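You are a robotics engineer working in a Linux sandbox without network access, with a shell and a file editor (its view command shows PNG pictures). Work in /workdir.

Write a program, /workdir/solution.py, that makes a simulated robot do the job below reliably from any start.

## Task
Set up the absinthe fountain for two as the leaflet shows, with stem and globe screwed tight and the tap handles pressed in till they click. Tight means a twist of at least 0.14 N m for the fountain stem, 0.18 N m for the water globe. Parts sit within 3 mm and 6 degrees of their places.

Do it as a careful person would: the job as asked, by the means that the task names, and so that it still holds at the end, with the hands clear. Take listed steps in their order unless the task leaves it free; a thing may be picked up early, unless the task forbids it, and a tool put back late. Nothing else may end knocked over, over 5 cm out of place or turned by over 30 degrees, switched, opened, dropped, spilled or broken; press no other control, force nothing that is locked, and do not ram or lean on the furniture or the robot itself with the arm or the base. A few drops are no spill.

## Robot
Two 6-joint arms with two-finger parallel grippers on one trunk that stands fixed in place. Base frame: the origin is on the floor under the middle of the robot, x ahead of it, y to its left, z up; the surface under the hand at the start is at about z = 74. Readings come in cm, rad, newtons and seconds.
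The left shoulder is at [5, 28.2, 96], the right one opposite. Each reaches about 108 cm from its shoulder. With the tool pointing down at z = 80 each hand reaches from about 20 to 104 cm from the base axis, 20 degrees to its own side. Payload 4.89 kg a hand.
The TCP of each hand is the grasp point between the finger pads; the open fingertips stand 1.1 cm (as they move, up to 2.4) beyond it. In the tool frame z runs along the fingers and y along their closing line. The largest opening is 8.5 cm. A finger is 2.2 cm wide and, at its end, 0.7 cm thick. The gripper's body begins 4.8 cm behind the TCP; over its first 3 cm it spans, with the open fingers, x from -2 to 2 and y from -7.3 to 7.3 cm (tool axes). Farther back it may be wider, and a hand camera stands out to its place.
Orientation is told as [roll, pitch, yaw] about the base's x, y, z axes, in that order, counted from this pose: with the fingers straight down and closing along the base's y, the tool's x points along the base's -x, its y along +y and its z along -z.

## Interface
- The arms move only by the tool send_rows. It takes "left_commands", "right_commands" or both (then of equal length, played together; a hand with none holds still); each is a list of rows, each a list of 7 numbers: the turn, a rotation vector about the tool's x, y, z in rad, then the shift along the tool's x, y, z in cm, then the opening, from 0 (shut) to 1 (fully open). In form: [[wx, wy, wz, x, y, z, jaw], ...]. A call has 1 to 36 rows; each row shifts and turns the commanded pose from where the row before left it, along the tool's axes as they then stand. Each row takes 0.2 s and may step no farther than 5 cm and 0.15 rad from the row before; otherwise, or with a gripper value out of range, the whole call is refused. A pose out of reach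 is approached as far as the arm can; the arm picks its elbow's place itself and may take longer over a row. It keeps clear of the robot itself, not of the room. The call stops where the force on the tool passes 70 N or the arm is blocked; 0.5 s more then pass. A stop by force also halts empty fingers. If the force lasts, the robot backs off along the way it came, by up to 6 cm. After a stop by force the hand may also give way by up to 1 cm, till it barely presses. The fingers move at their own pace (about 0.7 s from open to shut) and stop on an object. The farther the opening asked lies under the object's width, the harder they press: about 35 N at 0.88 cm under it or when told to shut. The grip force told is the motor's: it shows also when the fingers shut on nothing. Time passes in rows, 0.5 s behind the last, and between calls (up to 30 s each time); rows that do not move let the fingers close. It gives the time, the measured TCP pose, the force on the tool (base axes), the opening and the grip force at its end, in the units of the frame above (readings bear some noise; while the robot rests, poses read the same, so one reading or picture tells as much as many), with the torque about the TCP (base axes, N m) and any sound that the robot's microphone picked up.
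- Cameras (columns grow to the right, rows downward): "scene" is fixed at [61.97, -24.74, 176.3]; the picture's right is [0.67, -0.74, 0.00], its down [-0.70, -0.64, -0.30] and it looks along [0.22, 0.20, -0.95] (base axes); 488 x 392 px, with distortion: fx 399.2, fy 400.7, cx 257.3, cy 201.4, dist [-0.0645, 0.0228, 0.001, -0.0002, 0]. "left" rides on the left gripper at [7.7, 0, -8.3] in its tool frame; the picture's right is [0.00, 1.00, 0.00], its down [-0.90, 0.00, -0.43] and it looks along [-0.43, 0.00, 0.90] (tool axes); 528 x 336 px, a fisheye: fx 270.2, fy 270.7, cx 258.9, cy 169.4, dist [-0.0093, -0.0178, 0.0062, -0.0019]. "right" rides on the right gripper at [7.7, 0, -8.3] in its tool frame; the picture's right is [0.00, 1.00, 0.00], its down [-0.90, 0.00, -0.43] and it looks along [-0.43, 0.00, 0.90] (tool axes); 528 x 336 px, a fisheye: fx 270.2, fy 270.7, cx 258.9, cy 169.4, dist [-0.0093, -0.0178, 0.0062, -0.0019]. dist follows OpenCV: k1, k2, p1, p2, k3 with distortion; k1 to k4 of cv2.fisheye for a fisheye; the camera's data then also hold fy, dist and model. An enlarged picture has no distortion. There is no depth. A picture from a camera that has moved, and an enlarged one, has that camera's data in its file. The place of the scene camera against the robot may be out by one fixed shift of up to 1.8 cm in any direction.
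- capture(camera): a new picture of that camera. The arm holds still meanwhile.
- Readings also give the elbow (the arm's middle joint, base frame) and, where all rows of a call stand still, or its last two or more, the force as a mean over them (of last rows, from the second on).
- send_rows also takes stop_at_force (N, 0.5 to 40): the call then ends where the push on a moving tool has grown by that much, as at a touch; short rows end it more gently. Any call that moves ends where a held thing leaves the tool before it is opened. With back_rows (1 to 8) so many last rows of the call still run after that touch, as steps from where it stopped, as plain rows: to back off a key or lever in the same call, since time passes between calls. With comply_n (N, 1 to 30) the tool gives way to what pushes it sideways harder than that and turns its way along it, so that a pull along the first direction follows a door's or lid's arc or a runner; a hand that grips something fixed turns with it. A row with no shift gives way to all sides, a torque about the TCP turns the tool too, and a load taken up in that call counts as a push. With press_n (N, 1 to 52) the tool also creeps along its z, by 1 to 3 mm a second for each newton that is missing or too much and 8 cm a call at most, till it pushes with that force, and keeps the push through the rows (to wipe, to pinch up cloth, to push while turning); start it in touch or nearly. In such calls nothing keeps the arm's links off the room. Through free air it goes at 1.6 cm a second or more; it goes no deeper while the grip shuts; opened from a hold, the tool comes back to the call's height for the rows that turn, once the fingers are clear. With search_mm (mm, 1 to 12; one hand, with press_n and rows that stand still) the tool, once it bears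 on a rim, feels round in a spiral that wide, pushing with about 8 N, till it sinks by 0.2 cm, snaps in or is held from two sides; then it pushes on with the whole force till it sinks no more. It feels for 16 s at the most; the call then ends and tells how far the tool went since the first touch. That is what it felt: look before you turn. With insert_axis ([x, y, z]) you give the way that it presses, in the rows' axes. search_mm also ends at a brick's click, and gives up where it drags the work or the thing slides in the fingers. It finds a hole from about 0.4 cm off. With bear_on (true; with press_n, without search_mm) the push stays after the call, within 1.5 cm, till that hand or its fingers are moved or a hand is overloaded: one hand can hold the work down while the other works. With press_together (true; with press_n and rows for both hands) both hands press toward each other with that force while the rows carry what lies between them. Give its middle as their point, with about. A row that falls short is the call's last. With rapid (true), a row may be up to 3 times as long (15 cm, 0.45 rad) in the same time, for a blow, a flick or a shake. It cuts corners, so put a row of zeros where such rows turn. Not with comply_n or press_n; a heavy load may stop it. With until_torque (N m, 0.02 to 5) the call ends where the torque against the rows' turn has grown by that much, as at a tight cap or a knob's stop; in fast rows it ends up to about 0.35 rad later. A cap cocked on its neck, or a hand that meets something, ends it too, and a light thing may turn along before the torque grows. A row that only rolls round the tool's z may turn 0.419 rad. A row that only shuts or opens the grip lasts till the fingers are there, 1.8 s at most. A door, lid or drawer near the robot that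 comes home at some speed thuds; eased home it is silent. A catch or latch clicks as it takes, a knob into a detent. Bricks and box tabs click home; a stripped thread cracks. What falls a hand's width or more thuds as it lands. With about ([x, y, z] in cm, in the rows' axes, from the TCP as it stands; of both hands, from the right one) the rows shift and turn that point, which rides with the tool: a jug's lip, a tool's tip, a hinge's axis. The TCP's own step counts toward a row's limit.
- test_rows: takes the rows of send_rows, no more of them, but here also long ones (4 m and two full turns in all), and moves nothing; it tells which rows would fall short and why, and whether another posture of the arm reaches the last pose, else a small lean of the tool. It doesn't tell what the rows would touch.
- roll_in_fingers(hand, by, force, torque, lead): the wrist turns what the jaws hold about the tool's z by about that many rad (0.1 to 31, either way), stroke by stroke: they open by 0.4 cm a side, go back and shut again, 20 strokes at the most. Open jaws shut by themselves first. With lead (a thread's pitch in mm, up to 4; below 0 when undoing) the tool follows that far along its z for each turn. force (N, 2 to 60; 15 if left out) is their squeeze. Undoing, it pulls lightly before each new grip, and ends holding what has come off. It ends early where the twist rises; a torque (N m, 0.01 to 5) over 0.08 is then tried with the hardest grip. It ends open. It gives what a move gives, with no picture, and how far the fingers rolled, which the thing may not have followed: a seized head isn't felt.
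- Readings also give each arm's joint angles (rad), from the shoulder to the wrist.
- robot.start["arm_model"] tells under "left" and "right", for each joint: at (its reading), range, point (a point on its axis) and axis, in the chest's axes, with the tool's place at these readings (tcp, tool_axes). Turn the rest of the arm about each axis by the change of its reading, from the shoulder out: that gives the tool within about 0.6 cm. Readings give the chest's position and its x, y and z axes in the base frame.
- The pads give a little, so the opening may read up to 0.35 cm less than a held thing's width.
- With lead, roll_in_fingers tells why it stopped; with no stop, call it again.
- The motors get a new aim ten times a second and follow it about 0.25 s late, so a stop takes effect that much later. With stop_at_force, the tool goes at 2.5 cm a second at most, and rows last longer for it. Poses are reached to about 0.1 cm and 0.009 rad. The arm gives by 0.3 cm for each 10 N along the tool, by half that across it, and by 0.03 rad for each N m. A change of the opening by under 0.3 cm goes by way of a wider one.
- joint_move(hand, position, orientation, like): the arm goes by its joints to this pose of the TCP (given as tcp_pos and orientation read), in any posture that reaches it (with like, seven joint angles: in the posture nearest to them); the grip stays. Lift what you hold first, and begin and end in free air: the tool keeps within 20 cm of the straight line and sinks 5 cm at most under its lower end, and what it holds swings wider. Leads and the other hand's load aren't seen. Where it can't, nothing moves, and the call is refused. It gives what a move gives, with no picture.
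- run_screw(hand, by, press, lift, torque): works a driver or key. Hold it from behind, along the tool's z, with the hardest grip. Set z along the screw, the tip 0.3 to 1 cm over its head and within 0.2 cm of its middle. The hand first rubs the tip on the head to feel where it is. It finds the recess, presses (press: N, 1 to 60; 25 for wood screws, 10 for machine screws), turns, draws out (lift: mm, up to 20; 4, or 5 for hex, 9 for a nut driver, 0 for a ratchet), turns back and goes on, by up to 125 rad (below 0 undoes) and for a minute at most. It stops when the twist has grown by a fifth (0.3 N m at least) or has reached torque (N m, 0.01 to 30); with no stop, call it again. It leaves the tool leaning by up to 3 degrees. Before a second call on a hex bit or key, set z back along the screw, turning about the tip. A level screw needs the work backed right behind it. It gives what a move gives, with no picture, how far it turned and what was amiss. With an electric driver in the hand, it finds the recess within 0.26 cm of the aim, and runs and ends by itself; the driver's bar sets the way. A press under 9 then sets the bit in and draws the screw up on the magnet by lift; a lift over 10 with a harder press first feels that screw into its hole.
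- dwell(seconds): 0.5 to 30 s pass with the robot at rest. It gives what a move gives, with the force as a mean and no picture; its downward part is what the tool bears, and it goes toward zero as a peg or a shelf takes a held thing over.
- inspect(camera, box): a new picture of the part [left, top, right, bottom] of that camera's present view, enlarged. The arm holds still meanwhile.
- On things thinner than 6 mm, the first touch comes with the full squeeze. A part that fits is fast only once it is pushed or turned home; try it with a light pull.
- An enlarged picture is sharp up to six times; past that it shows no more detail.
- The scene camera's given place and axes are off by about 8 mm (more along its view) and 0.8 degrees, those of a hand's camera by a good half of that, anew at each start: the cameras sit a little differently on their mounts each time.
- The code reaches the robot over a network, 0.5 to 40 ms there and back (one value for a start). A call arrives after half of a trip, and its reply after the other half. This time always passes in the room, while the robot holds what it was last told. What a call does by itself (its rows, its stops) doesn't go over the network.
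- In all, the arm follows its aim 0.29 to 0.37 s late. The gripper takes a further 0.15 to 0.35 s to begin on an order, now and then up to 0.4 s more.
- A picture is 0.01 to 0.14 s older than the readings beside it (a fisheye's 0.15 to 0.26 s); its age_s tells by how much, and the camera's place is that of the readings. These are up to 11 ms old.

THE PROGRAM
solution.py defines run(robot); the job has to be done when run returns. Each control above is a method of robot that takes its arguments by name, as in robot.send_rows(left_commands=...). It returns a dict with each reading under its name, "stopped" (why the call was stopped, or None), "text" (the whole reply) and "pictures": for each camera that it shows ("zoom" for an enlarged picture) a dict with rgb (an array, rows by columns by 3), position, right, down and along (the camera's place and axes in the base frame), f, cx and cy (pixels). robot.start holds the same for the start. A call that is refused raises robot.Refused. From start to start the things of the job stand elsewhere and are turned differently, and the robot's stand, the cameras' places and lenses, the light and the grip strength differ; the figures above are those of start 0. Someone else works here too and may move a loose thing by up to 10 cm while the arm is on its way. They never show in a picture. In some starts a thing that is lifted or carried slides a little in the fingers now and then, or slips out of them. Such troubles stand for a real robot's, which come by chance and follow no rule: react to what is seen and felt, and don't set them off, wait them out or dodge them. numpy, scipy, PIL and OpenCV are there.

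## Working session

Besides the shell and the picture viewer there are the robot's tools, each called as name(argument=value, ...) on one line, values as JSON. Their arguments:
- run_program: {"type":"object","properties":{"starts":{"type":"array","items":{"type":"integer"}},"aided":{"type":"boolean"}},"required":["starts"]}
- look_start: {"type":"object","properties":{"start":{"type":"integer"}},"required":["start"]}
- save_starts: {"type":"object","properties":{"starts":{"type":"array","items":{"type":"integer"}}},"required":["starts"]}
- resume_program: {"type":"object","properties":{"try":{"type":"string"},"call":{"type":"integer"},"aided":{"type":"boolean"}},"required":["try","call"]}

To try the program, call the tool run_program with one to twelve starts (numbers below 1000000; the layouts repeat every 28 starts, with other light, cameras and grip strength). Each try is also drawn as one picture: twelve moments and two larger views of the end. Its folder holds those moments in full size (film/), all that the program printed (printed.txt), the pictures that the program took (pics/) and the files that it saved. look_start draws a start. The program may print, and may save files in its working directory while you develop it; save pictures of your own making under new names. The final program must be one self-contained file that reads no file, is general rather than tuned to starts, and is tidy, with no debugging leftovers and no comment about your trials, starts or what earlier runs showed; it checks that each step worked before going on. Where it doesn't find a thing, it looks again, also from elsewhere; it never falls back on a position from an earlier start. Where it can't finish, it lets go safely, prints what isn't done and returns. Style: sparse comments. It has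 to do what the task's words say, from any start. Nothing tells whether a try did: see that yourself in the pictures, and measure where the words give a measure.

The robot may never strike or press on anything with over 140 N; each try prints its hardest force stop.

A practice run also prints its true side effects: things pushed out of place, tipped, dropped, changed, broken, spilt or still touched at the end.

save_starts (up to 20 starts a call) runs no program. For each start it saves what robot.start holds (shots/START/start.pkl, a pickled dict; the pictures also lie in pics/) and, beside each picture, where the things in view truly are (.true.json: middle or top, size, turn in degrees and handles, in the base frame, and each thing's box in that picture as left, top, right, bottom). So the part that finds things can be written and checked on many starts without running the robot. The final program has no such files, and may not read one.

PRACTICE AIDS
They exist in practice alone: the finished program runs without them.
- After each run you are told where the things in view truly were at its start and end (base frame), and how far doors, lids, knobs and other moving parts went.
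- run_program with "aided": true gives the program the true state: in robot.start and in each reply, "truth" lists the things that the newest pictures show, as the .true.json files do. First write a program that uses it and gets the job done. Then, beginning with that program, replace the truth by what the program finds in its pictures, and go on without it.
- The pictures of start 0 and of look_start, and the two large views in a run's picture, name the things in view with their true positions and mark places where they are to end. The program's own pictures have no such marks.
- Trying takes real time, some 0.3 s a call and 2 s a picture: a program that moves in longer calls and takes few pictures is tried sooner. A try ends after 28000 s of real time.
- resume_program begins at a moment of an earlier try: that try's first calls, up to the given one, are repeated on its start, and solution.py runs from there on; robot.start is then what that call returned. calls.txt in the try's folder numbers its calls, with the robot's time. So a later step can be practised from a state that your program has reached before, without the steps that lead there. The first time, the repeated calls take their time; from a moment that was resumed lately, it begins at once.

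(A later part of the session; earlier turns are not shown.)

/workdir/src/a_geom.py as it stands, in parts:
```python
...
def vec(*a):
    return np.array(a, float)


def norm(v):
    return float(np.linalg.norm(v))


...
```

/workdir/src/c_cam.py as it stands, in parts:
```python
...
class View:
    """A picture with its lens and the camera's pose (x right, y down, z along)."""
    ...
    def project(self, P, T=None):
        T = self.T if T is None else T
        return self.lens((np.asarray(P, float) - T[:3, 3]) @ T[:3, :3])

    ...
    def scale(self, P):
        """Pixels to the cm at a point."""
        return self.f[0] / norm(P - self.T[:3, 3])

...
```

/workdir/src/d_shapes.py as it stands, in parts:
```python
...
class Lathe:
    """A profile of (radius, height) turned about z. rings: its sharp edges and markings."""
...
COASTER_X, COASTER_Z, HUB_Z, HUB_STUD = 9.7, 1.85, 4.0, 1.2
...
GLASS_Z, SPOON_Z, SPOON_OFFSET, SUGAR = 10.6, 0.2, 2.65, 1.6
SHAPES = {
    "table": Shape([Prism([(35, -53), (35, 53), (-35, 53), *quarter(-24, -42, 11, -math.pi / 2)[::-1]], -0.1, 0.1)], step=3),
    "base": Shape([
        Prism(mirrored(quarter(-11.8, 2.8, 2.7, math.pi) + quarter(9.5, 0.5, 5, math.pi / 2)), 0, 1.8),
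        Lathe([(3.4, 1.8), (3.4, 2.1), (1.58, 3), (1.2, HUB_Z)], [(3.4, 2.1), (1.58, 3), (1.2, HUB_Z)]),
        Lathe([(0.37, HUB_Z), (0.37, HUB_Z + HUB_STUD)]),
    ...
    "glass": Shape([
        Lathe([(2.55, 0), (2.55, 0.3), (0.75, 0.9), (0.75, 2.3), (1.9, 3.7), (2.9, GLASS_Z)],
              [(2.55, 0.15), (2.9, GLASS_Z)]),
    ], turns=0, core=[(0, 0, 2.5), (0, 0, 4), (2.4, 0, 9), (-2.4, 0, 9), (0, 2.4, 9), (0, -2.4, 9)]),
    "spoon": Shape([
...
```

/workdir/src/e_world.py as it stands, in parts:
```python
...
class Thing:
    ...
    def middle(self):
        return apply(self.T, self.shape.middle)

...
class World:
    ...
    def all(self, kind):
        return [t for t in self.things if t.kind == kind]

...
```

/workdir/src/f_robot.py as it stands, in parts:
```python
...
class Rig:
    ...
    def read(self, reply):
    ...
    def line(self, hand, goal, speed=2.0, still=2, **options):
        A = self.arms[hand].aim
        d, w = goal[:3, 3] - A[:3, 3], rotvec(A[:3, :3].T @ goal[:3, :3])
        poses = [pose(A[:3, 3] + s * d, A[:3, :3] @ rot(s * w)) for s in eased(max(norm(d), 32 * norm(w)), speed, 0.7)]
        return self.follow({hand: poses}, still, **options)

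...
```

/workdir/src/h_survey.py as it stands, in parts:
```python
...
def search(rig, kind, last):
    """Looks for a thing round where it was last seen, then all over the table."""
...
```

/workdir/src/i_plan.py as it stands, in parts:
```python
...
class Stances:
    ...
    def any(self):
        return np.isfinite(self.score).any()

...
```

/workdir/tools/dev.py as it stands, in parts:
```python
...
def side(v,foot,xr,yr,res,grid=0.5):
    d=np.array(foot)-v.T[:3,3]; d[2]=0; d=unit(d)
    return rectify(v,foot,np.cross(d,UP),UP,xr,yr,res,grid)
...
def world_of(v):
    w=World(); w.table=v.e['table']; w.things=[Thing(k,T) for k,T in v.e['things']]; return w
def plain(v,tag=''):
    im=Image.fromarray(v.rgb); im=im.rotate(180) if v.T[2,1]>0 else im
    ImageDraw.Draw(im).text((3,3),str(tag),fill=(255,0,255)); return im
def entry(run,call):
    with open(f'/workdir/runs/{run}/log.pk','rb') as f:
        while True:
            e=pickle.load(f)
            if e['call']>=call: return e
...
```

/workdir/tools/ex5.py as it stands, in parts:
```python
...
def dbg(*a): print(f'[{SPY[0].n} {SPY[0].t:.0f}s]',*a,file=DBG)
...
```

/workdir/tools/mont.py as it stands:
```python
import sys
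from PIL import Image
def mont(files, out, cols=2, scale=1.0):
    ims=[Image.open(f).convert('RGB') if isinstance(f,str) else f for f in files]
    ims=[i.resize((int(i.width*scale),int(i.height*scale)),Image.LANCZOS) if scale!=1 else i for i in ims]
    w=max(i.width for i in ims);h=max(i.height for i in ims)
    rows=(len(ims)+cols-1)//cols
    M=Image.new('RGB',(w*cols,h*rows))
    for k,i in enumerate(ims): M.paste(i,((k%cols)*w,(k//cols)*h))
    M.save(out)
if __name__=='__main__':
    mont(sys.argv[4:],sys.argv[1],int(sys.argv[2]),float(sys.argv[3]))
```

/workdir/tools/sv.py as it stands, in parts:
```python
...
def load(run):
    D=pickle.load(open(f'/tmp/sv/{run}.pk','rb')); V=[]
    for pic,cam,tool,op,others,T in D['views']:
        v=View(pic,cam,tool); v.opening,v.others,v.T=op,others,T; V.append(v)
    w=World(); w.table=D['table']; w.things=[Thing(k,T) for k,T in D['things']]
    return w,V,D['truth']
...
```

```bash
cd /workdir; python - <<'EOF'
import re
for s in (0,4,6,10,11):
    L=open(f'/workdir/runs/012_start{s}/dbg.txt').read().split('\n'); kind=None; pos=None
    for i,l in enumerate(L):
        if 'PLAN' in l: kind=l.split()[3]; desc=' '.join(l.split()[3:8])
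        m=re.search(r'\. [lr] \d+ (\{.*?\})? ?\[(.*?)\]',l)
        if m: prev,pos=pos,[float(x) for x in m.group(2).split(',')]
        if kind in('glass','spoon','sugar'):
            if '> bed' in l: a=pos; inhand=[x for x in L[i-30:i] if 'fit '+kind in x]
            if '< bed' in l: b=pos
            if 'CHECK' in l and kind in l:
                fits=[x for x in L[i-25:i] if 'fit '+kind in x and x.split()[0]==l.split()[0]]; sup=[x for x in L[i-25:i] if 'fit ' in x and kind not in x and x.split()[0]==l.split()[0]]
                best=lambda F:max(F,key=lambda x:float(x.split('share ')[1][:4])) if F else 'share - err -'
                f=best(fits); u=best(sup)
                print(s,desc,'drift',[round(y-x,2) for x,y in zip(a,b)][:2],'miss',l.split('miss')[1].split(']')[0],'] share',f.split('share ')[1][:4],'err',f.split('err')[1][:21],'| sup',u.split('share ')[1][:4],u.split('err')[1][:21])
EOF
cat /tmp/sv_all.txt | cut -c1-150
```

```text
0 glass right pitch 46 hold drift [0.01, 0.04] miss  [-0.02, -0.02, -0.04 ] share 0.42 err  [0.11, 0.02, -0.05]  | sup 0.58  [-0.0, -0.06, -0.03]
0 glass left pitch 46 hold drift [-0.08, -0.11] miss  [-0.08, -0.11, -0.0 ] share 0.46 err  [-0.04, -0.14, 0.02] | sup 0.56  [0.02, -0.02, 0.01] 
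0 spoon right pitch 0 hold drift [0.07, 0.06] miss  [0.1, 0.04, -0.04 ] share 0.63 err  [0.02, -0.02, -0.15] | sup 0.36  [-0.09, -0.07, -0.07
0 spoon right pitch 38 hold drift [-0.01, -0.01] miss  [-0.03, 0.03, -0.1 ] share 0.70 err  [0.05, -0.09, -0.12] | sup 0.33  [-0.06, -0.09, 0.06]
0 sugar right pitch 46 hold drift [0.0, 0.0] miss  [0.15, 0.09, -0.04 ] share 0.59 err  [0.07, 0.01, -0.11]  | sup 0.60  [0.09, 0.04, -0.14] 
4 glass left pitch 62 hold drift [0.04, 0.01] miss  [-0.07, 0.14, 0.01 ] share 0.41 err  [-0.0, -0.11, 0.01]  | sup 0.52  [-0.13, -0.01, -0.05
4 glass left pitch 46 hold drift [-0.09, 0.02] miss  [-0.13, 0.05, -0.03 ] share 0.41 err  [0.0, -0.05, -0.0] y | sup 0.53  [-0.07, 0.06, -0.02]
4 spoon left pitch 46 hold drift [-0.01, 0.0] miss  [0.01, -0.06, 0.03 ] share 0.65 err  [-0.04, 0.1, -0.07]  | sup 0.37  [0.02, -0.04, -0.06]
4 spoon left pitch 38 hold drift [-0.02, 0.0] miss  [0.13, -0.12, -0.01 ] share 0.68 err  [-0.01, 0.04, -0.08] | sup 0.33  [-0.16, 0.13, -0.01]
4 sugar left pitch 54 flip drift [0.02, 0.02] miss  [-0.07, 0.1, -0.1 ] share 0.60 err  [0.06, 0.0, -0.06] y | sup 0.66  [0.03, 0.02, -0.04] 
4 sugar left pitch 46 hold drift [0.0, 0.01] miss  [-0.02, 0.02, -0.08 ] share 0.59 err  [-0.02, 0.02, -0.05] | sup 0.63  [-0.02, 0.03, -0.07]
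6 glass left pitch 46 hold drift [-0.08, -0.04] miss  [-0.16, -0.0, -0.06 ] share 0.39 err  [-0.1, -0.0, 0.03] y | sup 0.54  [-0.12, 0.04, 0.03] 
6 glass right pitch 54 hold drift [0.03, -0.03] miss  [-0.06, -0.02, -0.01 ] share 0.43 err  [0.09, 0.05, 0.05] y | sup 0.55  [-0.12, 0.07, 0.03] 
10 glass right pitch 46 hold drift [-0.04, -0.05] miss  [-0.08, -0.06, -0.11 ] share 0.41 err  [-0.21, 0.24, 0.08]  | sup 0.53  [-0.07, 0.02, 0.02] 
10 glass right pitch 54 flip drift [-0.08, -0.06] miss  [-0.15, 0.11, -0.08 ] share 0.49 err  [-0.06, 0.03, -0.05] | sup 0.61  [0.0, -0.03, 0.02] y
10 spoon right pitch 38 hold drift [0.01, -0.02] miss  [-0.03, -0.02, -0.08 ] share 0.69 err  [0.04, -0.07, -0.12] | sup 0.36  [0.06, -0.08, 0.04] 
10 spoon right pitch 30 hold drift [-0.01, -0.02] miss  [0.07, -0.01, -0.01 ] share 0.70 err  [0.03, -0.05, -0.09] | sup 0.37  [0.07, -0.01, 0.01] 
10 sugar left pitch 46 hold drift [0.0, -0.01] miss  [-0.03, -0.03, -0.04 ] share 0.55 err  [-0.05, -0.05, -0.03 | sup 0.64  [0.04, -0.05, -0.08]
10 sugar right pitch 54 flip drift [-0.01, -0.02] miss  [-0.02, 0.01, -0.04 ] share 0.64 err  [0.03, -0.02, -0.04] | sup 0.63  [0.02, -0.05, -0.09]
11 glass left pitch 46 hold drift [0.0, -0.04] miss  [0.01, -0.07, -0.05 ] share 0.46 err  [-0.13, -0.13, -0.03 | sup 0.54  [-0.08, 0.1, -0.02] 
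11 glass left pitch 46 hold drift [-0.01, -0.02] miss  [0.09, -0.02, -0.19 ] share 0.49 err  [0.24, -0.07, -0.06] | sup 0.58  [-0.16, 0.04, 0.07] 
11 spoon left pitch 38 hold drift [0.01, 0.0] miss  [-0.05, 0.01, -0.0 ] share 0.69 err  [-0.05, -0.0, -0.05] | sup 0.34  [0.04, -0.1, 0.05] y
11 spoon left pitch 38 hold drift [-0.01, 0.0] miss  [-0.1, 0.0, 0.04 ] share 0.67 err  [-0.11, 0.01, -0.05] | sup 0.39  [0.08, -0.06, -0.02]
11 sugar left pitch 54 flip drift [-0.01, 0.0] miss  [0.06, -0.22, -0.06 ] share 0.58 err  [0.05, 0.07, -0.03]  | sup 0.66  [0.06, 0.03, -0.07] 
009_start0 57s BAD [('stem', [73.0, 21.0, 83.0]), ('spoon', [104.0, -25.0, 75.0]), ('globe', [109.0, -32.0, 79.0])] [('basket', None)] board:0.65/0.64
009_start8 23s ok   board:0.58/0.83/0.92,0.58/0.79/0.92,0.08/0.15/0.46x(1s) dryin:0.58/0.71/0.96?,0.32/0.46/0.65?,0.33/0.45/0.67?(1s) baske:0.49/0.68/
010_start1 34s BAD [('base', [86.0, 22.0, 77.0]), ('board', [61.0, -11.0, 75.0]), ('basket', [90.0, 50.0, 76.0]), ('stem', [77.0, 38.0, 83.0]), ('glas
010_start10 57s BAD [('board', [108.0, -26.0, 75.0]), ('lid', [69.0, -30.0, 76.0]), ('glass', [106.0, -22.0, 79.0]), ('spoon rest', [71.0, -33.0, 75.0
010_start11 30s ok   board:0.52/0.77/0.87,0.52/0.72/0.87,0.25/0.34/0.44x(2s) dryin:0.61/0.71/0.97?,0.29/0.42/0.63?,0.28/0.40/0.47?(2s) baske:0.58/0.70
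```

```bash
cd /workdir; cat > /tmp/t4.py <<'EOF'
exec(open('/workdir/tools/dev.py').read())
ims=[]
for run in sys.argv[1:]:
    with open(f'/workdir/runs/{run}/log.pk','rb') as f:
        E=[]
        while True:
            try: e=pickle.load(f)
            except EOFError: break
            if e['tag']=='check':
                v=View(e['pic'],e['cam'],e['tool']); v.opening,v.others,v.T,v.e=e['opening'],e['others'],e['T'],e; w=world_of(v)
                t=min(w.things,key=lambda t:norm(v.project(t.middle())-v.size/2) if t.kind not in('base','table') else 1e9)
                if t.kind=='glass' and not any(s.kind=='spoon' and s.T[2,3]>80 for s in w.things): E.append(v); print(run,e['call'],v.size,v.scale(t.middle()))
    ims+=[plain(v,v.e['call']).resize((480,int(480*v.size[1]/v.size[0]))) for v in E[:4]]
W=Image.new('RGB',(480*4,480*((len(ims)+3)//4)))
for i,im in enumerate(ims): W.paste(im,(480*(i%4),480*(i//4)))
W.save('/workdir/view/t4.png')
EOF
export OMP_NUM_THREADS=1; timeout 200 python /tmp/t4.py 012_start10 012_start11
```

```text
012_start10 550 [528. 528.] 24.12078015551125
012_start10 551 [528. 528.] 22.502380394794972
012_start10 597 [528. 528.] 21.093302121046893
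012_start10 598 [528. 528.] 32.35167547194809
012_start11 709 [528. 528.] 25.372430666917488
012_start11 710 [528. 528.] 21.674294207282813
012_start11 733 [528. 528.] 25.060531363136608
012_start11 734 [528. 528.] 26.426220215106447
```

View /workdir/view/t4.png

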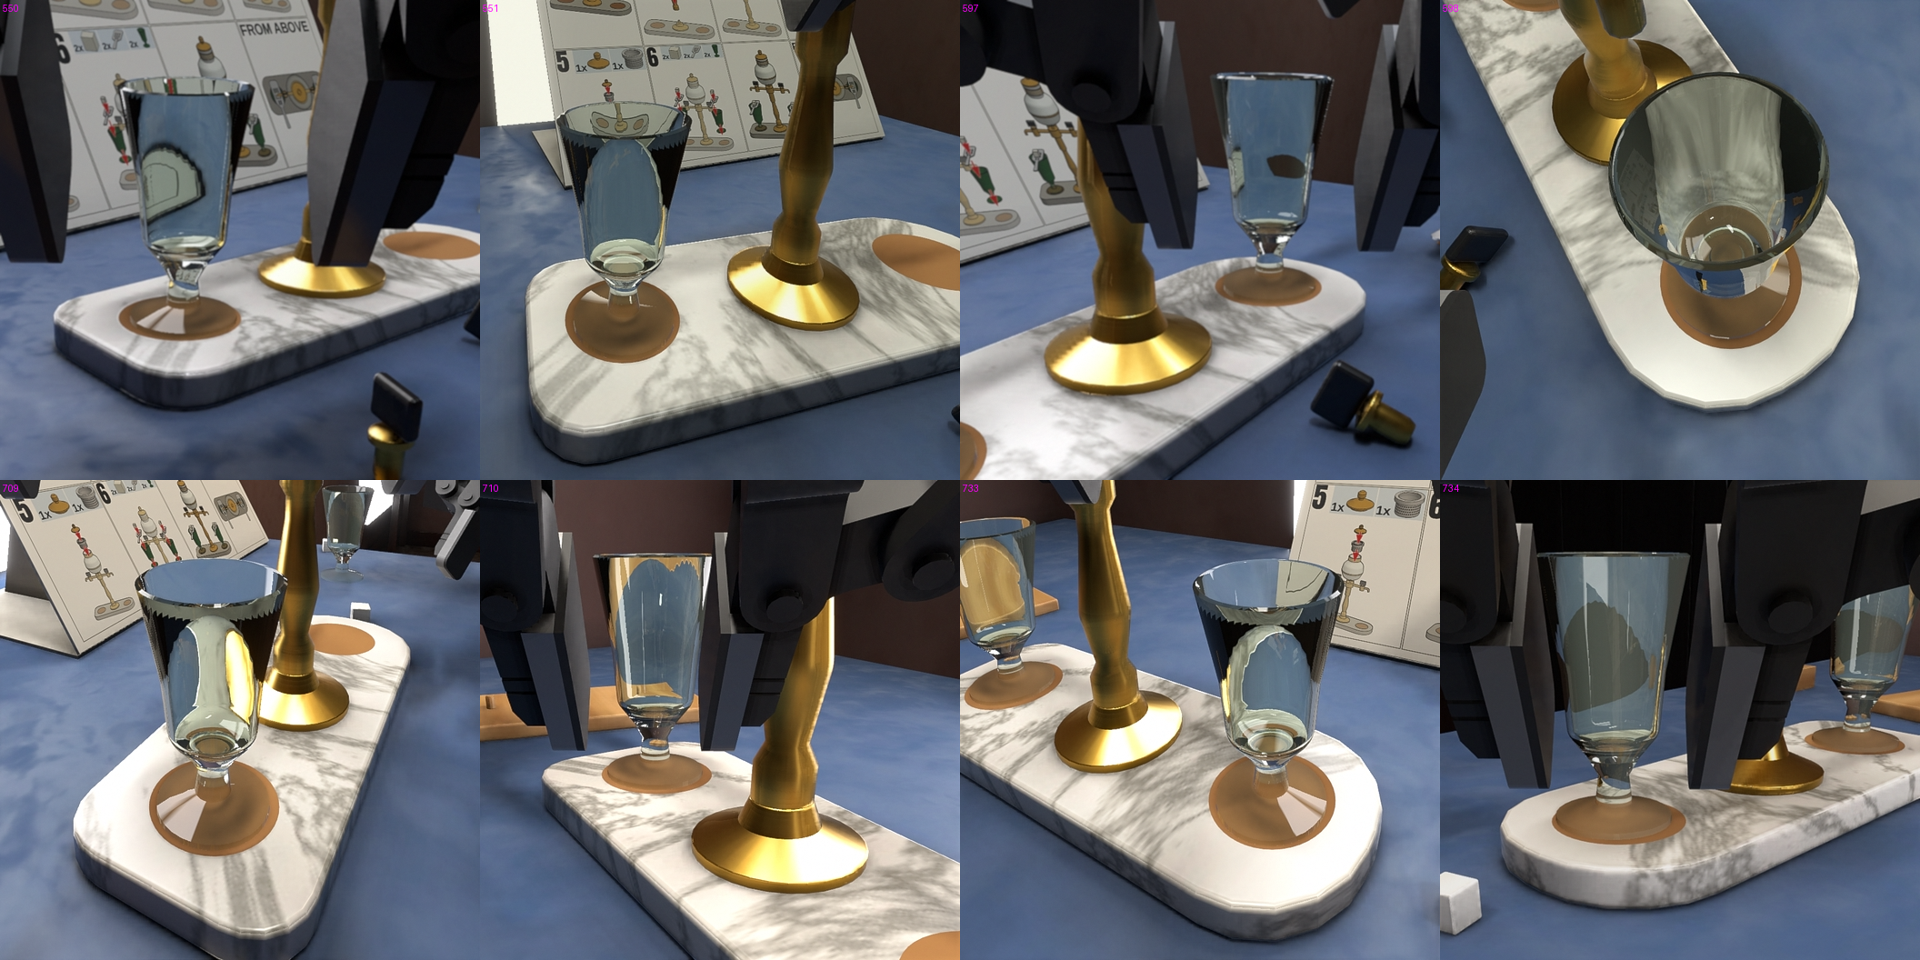

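```bash
cd /workdir; cat > /tmp/t5.py <<'EOF'
exec(open('/workdir/tools/dev.py').read())
ims=[]
for run,call in (('012_start11',734),('012_start10',597),('012_start11',710)):
    e=entry(run,call); v=View(e['pic'],e['cam'],e['tool']); v.opening,v.others,v.T,v.e=e['opening'],e['others'],e['T'],e; w=world_of(v)
    t=min(w.all('glass'),key=lambda t:norm(v.project(t.middle())-v.size/2)); u=min([u for u in e['truth'] if 'glass' in u['name']],key=lambda u:norm(u['centre']-t.middle())); print(u,t.middle())
    foot=vec(*u['centre'][:2],75.85); im=side(v,foot,(-3.5,3.5),(-1,11.5),0.0125,0.5); d=ImageDraw.Draw(im)
    for s in (1,-1): d.line([((s*r+3.5)/.0125,(11.5-z)/.0125) for r,z in SHAPES['glass'].solids[0].profile],fill=(0,255,0))
    ims.append(im)
W=Image.new('RGB',(560*3,1000))
for i,im in enumerate(ims): W.paste(im,(560*i,0))
W.save('/workdir/view/t5.png')
EOF
export OMP_NUM_THREADS=1; timeout 200 python /tmp/t5.py; cat tools/refine.py
```

```text
{'name': 'absinthe glass', 'centre': [71.7, 4.2, 81.1], 'size': [5.8, 5.8, 10.6], 'yaw': -95.0, 'tilt': 0, 'foot_top_z': [75.8, 86.4]} [71.814  4.146 81.22 ]
{'name': 'absinthe glass', 'centre': [81.5, -12.2, 81.1], 'size': [5.8, 5.8, 10.6], 'yaw': 54.0, 'tilt': 0, 'foot_top_z': [75.8, 86.4]} [ 81.592 -12.268  81.142]
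{'name': 'absinthe glass', 'centre': [85.9, 17.8, 81.1], 'size': [5.8, 5.8, 10.6], 'yaw': -148.0, 'tilt': 0, 'foot_top_z': [75.8, 86.4]} [85.816 17.735 81.106]
"""refine.py KIND runs..: residuals of each model edge over close-ups of level things at their true places"""
exec(open('/workdir/tools/dev.py').read())
import os
def cached(run):
    f=f'/tmp/cache_{run}.pk'
    V=[v for v in loadpk(run) if v.e['tag'] in('take','check','measure_load')]
    return V
kinds=sys.argv[1].split(','); rows=collections.defaultdict(list); shares=collections.defaultdict(list)
for run in sys.argv[2:]:
    for v in cached(run):
      for kind in kinds:
        NAME={v_:k for k,v_ in KIND.items()}[kind]; sh=SHAPES[kind]
        for u in v.e['truth']:
            if u['name']!=NAME or u['tilt']: continue
            c=vec(*u['centre'])
            if not v.inside(v.project(c),100) or v.scale(c)<18 or (c-v.T[:3,3])@v.T[:3,2]<5: continue
            w=world_of(v); t=min(w.all(kind),key=lambda t:norm(t.middle()-c))
            R=rot_z(rad(u['yaw'])); t.T=pose(c-R@sh.middle,R)
            s=fit(w,[v],t,vec(.05,.05,.04,.004,.004,.01),0.1); shares[kind].append(s)
            P,D=outline(w,v,t)
            if len(P)<10: continue
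            miss,sure,g,Q,_=match_edges(v,apply(t.T,P),D@R.T,0.07); g=g@v.T[:3,:3].T@t.T[:3,:3]
            for p,d,m,s_,g_ in zip(P,D,miss,sure,g):
                k,so=min(enumerate(sh.solids),key=lambda e:abs(e[1].distance(apply(inv(e[1].at),p)[None])[0]))
                p_,d_,g2=apply(inv(so.at),p),d@so.at[:3,:3],g_@so.at[:3,:3]
                if not isinstance(so,Lathe): continue
                e=unit(p_*[1,1,0]); r=math.hypot(*p_[:2])
                ring_=abs(d_[2])<1e-6 and abs(d_@e)<1e-3
                key=(kind,k,'ring',round(r,2),round(p_[2],2)) if ring_ else (kind,k,'side',*map(float,so.profile[np.searchsorted(so.profile[:,1],p_[2])-1]))
                n=vec(d_[2],-(d_@e))
                rows[key].append((m,s_,g2@e,g2[2],n@(g2@e,g2[2])))
        v.layers.clear()
for kind in kinds: print(kind,len(shares[kind]),'views, share',np.round(np.percentile(shares[kind],[10,50,90]),2) if shares[kind] else '')
for key in sorted(rows):
    a=np.array(rows[key]); J=a[:,2:4] if key[2]=='ring' else a[:,4:5]; x=np.zeros(J.shape[1])
    for _ in range(20):
        res=a[:,0]-J@x; wt=a[:,1]*np.exp(-0.5*(res/0.05)**2); x=np.linalg.solve((J.T*wt)@J+0.3*np.eye(len(x)),(J.T*wt)@a[:,0])
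    print(' '.join(map(str,key)),'n',len(a),f'support {wt.mean():.2f} shift',x.round(2))
```

View /workdir/view/t5.png

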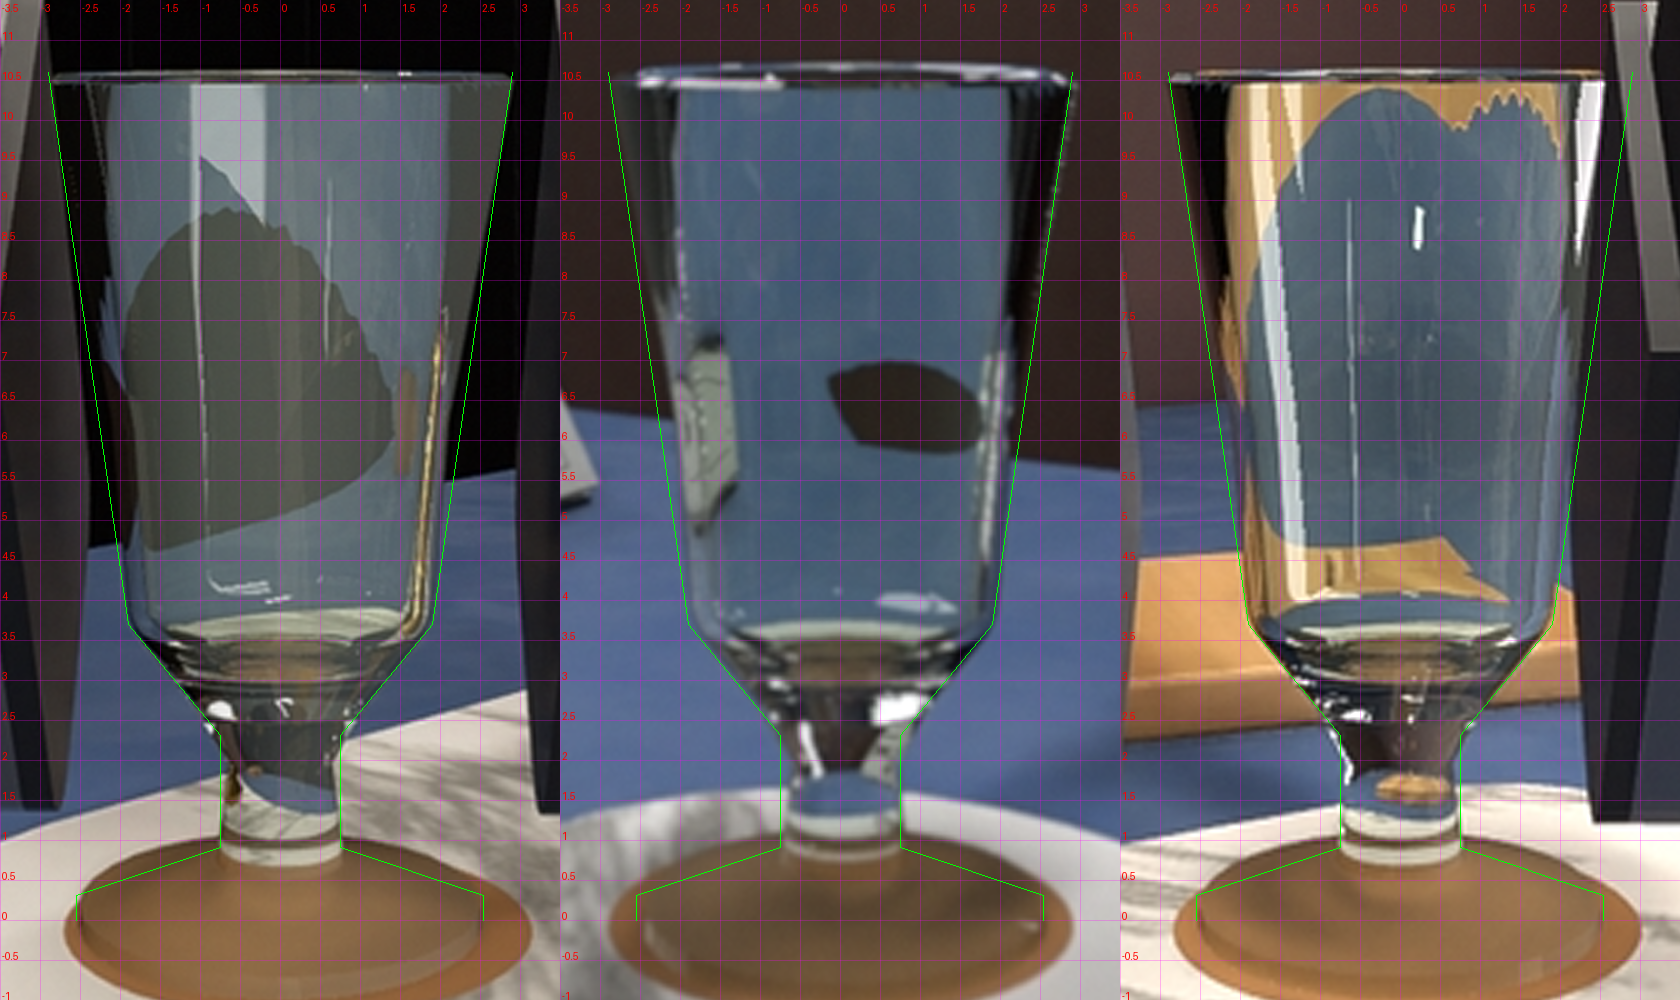

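```bash
cd /workdir; python - <<'EOF'
p='/workdir/src/d_shapes.py'; s=open(p).read()
old=s[s.index("        Lathe([(2.55, 0), (2.55, 0.3)"):s.index("    ], turns=0, core=[(0, 0, 2.5)")]
s=s.replace(old,'''        Lathe([(2.55, 0), (2.55, 0.3), (0.76, 0.95), (0.69, 1.85), (0.9, 2.5), (1.75, 3.55), (1.88, 4), (2.25, 7.2),
               (2.9, GLASS_Z)], [(2.55, 0), (0.76, 0.95), (2.9, GLASS_Z - 0.05)]),
''')
open(p,'w').write(s)
EOF
export OMP_NUM_THREADS=1; timeout 500 python tools/refine.py glass,base 012_start10 012_start11 012_start4;  cat /tmp/sv_all.txt | cut -c1-150
```

```text
glass 77 views, share [0.39 0.48 0.53]
base 33 views, share [0.49 0.54 0.64]
base 1 ring 1.2 4.0 n 174 support 0.41 shift [0.   0.02]
base 1 ring 1.58 3.0 n 333 support 0.58 shift [0.02 0.01]
base 1 ring 3.4 2.1 n 1177 support 0.64 shift [-0.01  0.09]
base 1 side 1.58 3.0 n 106 support 0.61 shift [-0.01]
base 1 side 3.4 1.8 n 48 support 0.58 shift [-0.03]
base 1 side 3.4 2.1 n 78 support 0.67 shift [0.06]
base 3 ring 2.9 1.85 n 780 support 0.73 shift [-0.01  0.01]
base 3 side 2.9 1.8 n 43 support 0.73 shift [-0.01]
base 4 ring 2.9 1.85 n 779 support 0.66 shift [-0.   -0.01]
base 4 side 2.9 1.8 n 31 support 0.71 shift [-0.]
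glass 0 ring 0.76 0.95 n 653 support 0.20 shift [ 0.03 -0.09]
glass 0 ring 2.55 0.0 n 1975 support 0.38 shift [-0.01 -0.01]
glass 0 ring 2.9 10.55 n 2881 support 0.54 shift [ 0. -0.]
glass 0 side 0.69 1.85 n 351 support 0.35 shift [-0.01]
glass 0 side 0.76 0.95 n 359 support 0.48 shift [-0.]
glass 0 side 0.9 2.5 n 598 support 0.52 shift [-0.03]
glass 0 side 1.75 3.55 n 252 support 0.56 shift [0.03]
glass 0 side 1.88 4.0 n 1653 support 0.56 shift [-0.01]
glass 0 side 2.25 7.2 n 1720 support 0.73 shift [0.01]
glass 0 side 2.55 0.0 n 124 support 0.29 shift [-0.02]
glass 0 side 2.55 0.3 n 22 support 0.52 shift [-0.03]
009_start0 57s BAD [('stem', [73.0, 21.0, 83.0]), ('spoon', [104.0, -25.0, 75.0]), ('globe', [109.0, -32.0, 79.0])] [('basket', None)] board:0.65/0.64
009_start8 23s ok   board:0.58/0.83/0.92,0.58/0.79/0.92,0.08/0.15/0.46x(1s) dryin:0.58/0.71/0.96?,0.32/0.46/0.65?,0.33/0.45/0.67?(1s) baske:0.49/0.68/
010_start1 34s BAD [('base', [86.0, 22.0, 77.0]), ('board', [61.0, -11.0, 75.0]), ('basket', [90.0, 50.0, 76.0]), ('stem', [77.0, 38.0, 83.0]), ('glas
010_start10 57s BAD [('board', [108.0, -26.0, 75.0]), ('lid', [69.0, -30.0, 76.0]), ('glass', [106.0, -22.0, 79.0]), ('spoon rest', [71.0, -33.0, 75.0
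010_start11 30s ok   board:0.52/0.77/0.87,0.52/0.72/0.87,0.25/0.34/0.44x(2s) dryin:0.61/0.71/0.97?,0.29/0.42/0.63?,0.28/0.40/0.47?(2s) baske:0.58/0.70
010_start14 31s ok   board:0.60/0.87/0.85,0.60/0.83/0.85,0.27/0.41/0.67x(2s) dryin:0.63/0.78/0.95,0.29/0.47/0.52x,0.26/0.48/0.60x(3s) baske:0.55/0.75/
010_start17 25s BAD [('sugar', [67.0, 48.0, 75.0]), ('handle', [78.0, 10.0, 76.0])]  board:0.62/0.82/0.96,0.62/0.77/0.96,0.14/0.36/0.65x(2s) dryin:0.6
```

```bash
cd /workdir; python - <<'EOF'
p='/workdir/src/d_shapes.py'; s=open(p).read()
s=s.replace("[(2.55, 0), (0.76, 0.95), (2.9, GLASS_Z - 0.05)]","[(2.55, 0), (2.9, GLASS_Z - 0.05)]")
s=s.replace("Lathe([(3.4, 1.8), (3.4, 2.1), (1.58, 3), (1.2, HUB_Z)], [(3.4, 2.1), (1.58, 3), (1.2, HUB_Z)])","Lathe([(3.4, 1.8), (3.4, 2.18), (1.58, 3), (1.2, HUB_Z)], [(3.4, 2.18), (1.58, 3), (1.2, HUB_Z)])")
open(p,'w').write(s)
EOF
sleep 240; cut -c1-200 /tmp/sv_all.txt | sed 's/board:.*//'; grep 010_start17 /tmp/sv_all.txt | sed 's/.*sugar:/sugar:/'
```

```text
009_start0 57s BAD [('stem', [73.0, 21.0, 83.0]), ('spoon', [104.0, -25.0, 75.0]), ('globe', [109.0, -32.0, 79.0])] [('basket', None)] 
009_start8 23s ok   
010_start1 34s BAD [('base', [86.0, 22.0, 77.0]), ('board', [61.0, -11.0, 75.0]), ('basket', [90.0, 50.0, 76.0]), ('stem', [77.0, 38.0, 83.0]), ('glass', [88.0, -30.0, 79.0]), ('spoon', [69.0, -18.0, 
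010_start10 57s BAD [('board', [108.0, -26.0, 75.0]), ('lid', [69.0, -30.0, 76.0]), ('glass', [106.0, -22.0, 79.0]), ('spoon rest', [71.0, -33.0, 75.0]), ('globe', [108.0, -32.0, 79.0]), ('sugar', [11
010_start11 30s ok   
010_start14 31s ok   
010_start17 25s BAD [('sugar', [67.0, 48.0, 75.0]), ('handle', [78.0, 10.0, 76.0])]  
010_start3 52s BAD [('globe', [111.0, -34.0, 79.0])]  
010_start4 41s ok   
010_start8 37s ok   
011_start14 40s ok   
011_start3 35s ok   
011_start7 40s ok   
012_start0 41s ok   
sugar:0.42/0.45/1.00,0.28/0.21/0.98x,0.26/0.23/0.98x,0.12/0.26/0.10x(1s) handl:0.41/0.37/1.00,0.23/0.25/0.43x,0.20/0.25/0.55x,0.19/0.25/0.83x(2s)
```

```bash
cd /workdir; ls; ls src tools; wc -l src/*.py; ps aux | grep python | head; cat src/a_geom.py src/b_kin.py
```

```text
__pycache__
pics
runs
shots
solution.py
src
start0
tools
view
src:
a_geom.py
b_kin.py
c_cam.py
d_shapes.py
e_world.py
f_robot.py
g_vision.py
h_survey.py
i_plan.py
j_hands.py
k_job.py

tools:
dev.py
ex2.py
ex3.py
ex4.py
ex5.py
ex_head.py
fake.py
mk.sh
mkworlds.py
mont.py
moves.py
pl1.py
pl3.py
refine.py
sheet.py
sv.py
svcache.py
track.py
truth.py
worlds.pk
  117 src/a_geom.py
  106 src/b_kin.py
  154 src/c_cam.py
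  215 src/d_shapes.py
  199 src/e_world.py
  124 src/f_robot.py
  295 src/g_vision.py
  190 src/h_survey.py
  205 src/i_plan.py
  215 src/j_hands.py
  239 src/k_job.py
 2059 total
agent     5362  0.0  0.0   7696  3264 ?        S    23:33   0:00 timeout 900 python tools/sv.py -v
agent     5718  0.0  0.0   4320  2664 ?        S    23:43   0:00 grep python
"""Sets up the absinthe fountain for two. Lengths are in cm, poses are 4x4 matrices in the base frame."""
import collections
import copy
import functools
import itertools
import math

import cv2
import numpy as np
from scipy import ndimage, optimize
from scipy.sparse import csgraph
from scipy.spatial import distance
from scipy.spatial.transform import Rotation

HANDS = ("left", "right")
UP = np.array([0.0, 0.0, 1.0])
TOOL_DOWN = np.diag([-1.0, 1.0, -1.0])
rad = math.radians


class Trouble(Exception):
    """A step did not work out."""


class Lost(Trouble):
    """A thing is not where it was taken to be."""

    def __init__(self, thing, how):
        super().__init__(f"the {thing.kind} {how}")
        self.thing = thing


# ---------------------------------------------------------------- poses

def vec(*a):
    return np.array(a, float)


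def norm(v):
    return float(np.linalg.norm(v))


def unit(v):
    return np.asarray(v, float) / np.linalg.norm(v, axis=-1, keepdims=True)


def wrap(a, period=2 * math.pi):
    return (a + period / 2) % period - period / 2


def rot(w):
    return cv2.Rodrigues(np.asarray(w, float))[0]


def rot_z(a):
    c, s = math.cos(a), math.sin(a)
    return np.array([[c, -s, 0], [s, c, 0], [0, 0, 1.0]])


def rotvec(R):
    return Rotation.from_matrix(R).as_rotvec()


def pose(p=(0, 0, 0), R=None):
    T = np.eye(4)
    T[:3, 3] = p
    if R is not None:
        T[:3, :3] = R
    return T


def inv(T):
    return pose(-T[:3, :3].T @ T[:3, 3], T[:3, :3].T)


def apply(T, P):
    return np.asarray(P, float) @ T[:3, :3].T + T[:3, 3]


def shifted(T, d):
    return pose(T[:3, 3] + d, T[:3, :3])


def turned(T, w, centre):
    """T turned by the rotation vector w about a point."""
    R = rot(w)
    return pose(centre + R @ (T[:3, 3] - centre), R @ T[:3, :3])


def yaw_of(T):
    return math.atan2(T[1, 0], T[0, 0])


def tilt_of(T):
    return math.acos(np.clip(T[2, 2], -1, 1))


def heading(a):
    return vec(math.cos(a), math.sin(a), 0)


def tool_axes(azimuth, pitch, roll=0.0):
    """Fingers lean from straight down toward the azimuth by pitch; at roll 0 the camera trails below."""
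    return rot_z(azimuth) @ rot([0, -pitch, 0]) @ TOOL_DOWN @ rot_z(roll)


def between(A, B, step, turn):
    """Poses on the straight way from A (left out) to B."""
    d = B[:3, 3] - A[:3, 3]
    w = rotvec(A[:3, :3].T @ B[:3, :3])
    n = max(1, math.ceil(norm(d) / step), math.ceil(norm(w) / turn))
    return [pose(A[:3, 3] + d * k / n, A[:3, :3] @ rot(w * k / n)) for k in range(1, n + 1)]


def tool_pose(reply, hand):
    R = Rotation.from_euler("xyz", reply[hand + "_orientation"]).as_matrix()
    return pose(reply[hand + "_tcp_pos"], R @ TOOL_DOWN)


# ---------------------------------------------------------------- the arm's kinematics and bulk

UPPER_ARM, FOREARM, WRIST, TOOL = 42.5, 39.22, 10.0, 24.21
SHOULDER_SIDE, WRIST_SIDE = 13.8, 13.4
JOINT_RANGE = np.array([[-2.9, 2.9], [-1.6, 1.9], [0.14, 2.8], [-1.1, 4.7], [0.3, 2.85], [-3.02, 3.02]])
FULL_OPENING = 8.5


def side_of(hand):
    return 1 if hand == "left" else -1


def other(hand):
    return "right" if hand == "left" else "left"


def arm_foot(hand):
    return vec(6, 42 * side_of(hand), 96)


def arm_plane(bearing):
    u = np.stack([np.cos(bearing), np.sin(bearing), 0 * bearing], 1)
    return u, np.cross(UP, u)


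def joints_for(hand, T):
    """Joint angles (n, 6) for tool poses, in the posture the robot starts in; nan where out of reach."""
    T = np.asarray(T).reshape(-1, 4, 4)
    s = side_of(hand)
    x, z = T[:, :3, 0], T[:, :3, 2]
    d = T[:, :3, 3] - TOOL * z - arm_foot(hand)
    with np.errstate(invalid="ignore", divide="ignore"):
        bearing = np.arctan2(d[:, 1], d[:, 0]) + s * np.arcsin(WRIST_SIDE / np.hypot(d[:, 0], d[:, 1]))
        u, n = arm_plane(bearing)
        a5 = unit(np.cross(z, n))
        r, h = ((d - WRIST * a5) * u).sum(1), d[:, 2] - WRIST * a5[:, 2]
        q3 = np.arccos((r * r + h * h - UPPER_ARM ** 2 - FOREARM ** 2) / (2 * UPPER_ARM * FOREARM))
        q2 = np.arctan2(r, h) - np.arctan2(FOREARM * np.sin(q3), UPPER_ARM + FOREARM * np.cos(q3))
        q4 = wrap(q2 + q3 - np.arctan2(-a5[:, 2], (a5 * u).sum(1)) - 1.8) + 1.8
        q5 = math.pi / 2 + s * np.arcsin(np.clip((z * n).sum(1), -1, 1))
        q6 = s * np.arctan2((np.cross(a5, x) * z).sum(1), -(a5 * x).sum(1))
    return np.stack([-s * bearing, q2, q3, q4, q5, q6], 1)


def joint_room(q):
    """How far joint angles are from their nearest limit; negative if out of range."""
    return np.nan_to_num(np.minimum(q - JOINT_RANGE[:, 0], JOINT_RANGE[:, 1] - q), nan=-1).min(-1)


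def arm_at(hand, q):
    """Tool poses (n, 4, 4) and the centres of the balls that fill the arm (n, m, 3)."""
    s, foot = side_of(hand), arm_foot(hand)
    u, n = arm_plane(-s * q[:, 0])
    sin, cos = (lambda a: np.sin(a)[:, None]), (lambda a: np.cos(a)[:, None])
    elbow = foot + UPPER_ARM * (sin(q[:, 1]) * u + cos(q[:, 1]) * UP)
    w1 = elbow + FOREARM * (sin(q[:, 1] + q[:, 2]) * u + cos(q[:, 1] + q[:, 2]) * UP)
    t = q[:, 1] + q[:, 2] - q[:, 3]
    a5 = cos(t) * u - sin(t) * UP
    z = sin(q[:, 4]) * np.cross(n, a5) - s * cos(q[:, 4]) * n
    x = -cos(q[:, 5]) * a5 + s * sin(q[:, 5]) * np.cross(z, a5)
    w2 = w1 - s * WRIST_SIDE * n
    w3 = w2 + WRIST * a5
    T = np.tile(np.eye(4), (len(q), 1, 1))
    T[:, :3] = np.stack([x, np.cross(z, x), z, w3 + TOOL * z], 2)
    inward = -s * n
    balls = [w1 + (elbow - w1) * k / 8 for k in range(8)]
    balls += [w1 - 2 * inward, w1 + 6.5 * inward, w2, w2 - 2.5 * a5, w2 + 5 * a5, w3, w3 - 2.5 * z, w3 + 4.5 * z]
    balls += [elbow + k * inward for k in (0, 7, 14.5)]
    balls += [elbow + (foot - elbow) * k / 7 + SHOULDER_SIDE * inward for k in range(1, 6)]
    return T, np.stack(balls, 1)


ARM_RADII = np.array([4.5] * 6 + [5, 5.8] + [4.6] * 8 + [6.4] * 3 + [5.8] * 5)


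def fingertip(opening):
    """How far the fingertips stand beyond the TCP."""
    return 2.43 - 5.715 + math.sqrt(5.715 ** 2 - (opening / 2 - 0.55) ** 2)


@functools.cache
def gripper_balls(opening):
    """Rows of x, y, z, radius in the tool frame; the first PAD_BALLS are the pads and their backs."""
    a, tip = opening / 2, fingertip(opening)
    pad = [(x, a + 0.33, tip - 0.33 - z, 0.33) for x in (-0.77, 0, 0.77) for z in (0, 1, 2, 3.1)]
    pad += [(x, a + 0.75, tip - z, 0.65) for x in (-0.3, 0.3) for z in (1.25, 2.4, 3.5)]
    inner, outer = vec(a + 0.7, tip - 4.5), vec(a + 2.6, tip - 5.1)
    knuckle = vec(5.8 + 0.2 * a, -6.5 - 0.45 * a)
    links = [inner, (inner + outer) / 2, outer, (outer + knuckle) / 2, knuckle, 0.6 * inner + 0.4 * vec(1.3, -8)]
    links = [(x, y, z, 0.85) for y, z in links for x in (-1, 1)] + [(0, 1.8, -7.6, 2), (0, 3.6, -9, 2)]
    body = [(0, 0, -6.7, 1.85), (2.7, 0, -10.7, 1.2), (7.9, 0, -10.2, 2), (5.2, 0, -11.5, 1.1), (0, 0, -12.3, 3.9),
            (0, 0, -16, 4), (-4.7, 0, -9.6, 2), (-4.7, 0, -11.3, 2)]
    mirror = [1, -1, 1, 1]
    return np.vstack([pad, np.multiply(pad, mirror), links, np.multiply(links, mirror), body])


PAD_BALLS = 36


def gripper_parts(T, opening):
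    """The gripper's balls at a tool pose, in groups whose hulls cover it."""
    balls = gripper_balls(opening)
    balls = np.c_[apply(T, balls[:, :3]), balls[:, 3] + np.where(np.arange(len(balls)) < PAD_BALLS, 0.12, 0.35)]
    return [*np.split(balls[:PAD_BALLS], 2), *balls[PAD_BALLS:, None]]
```

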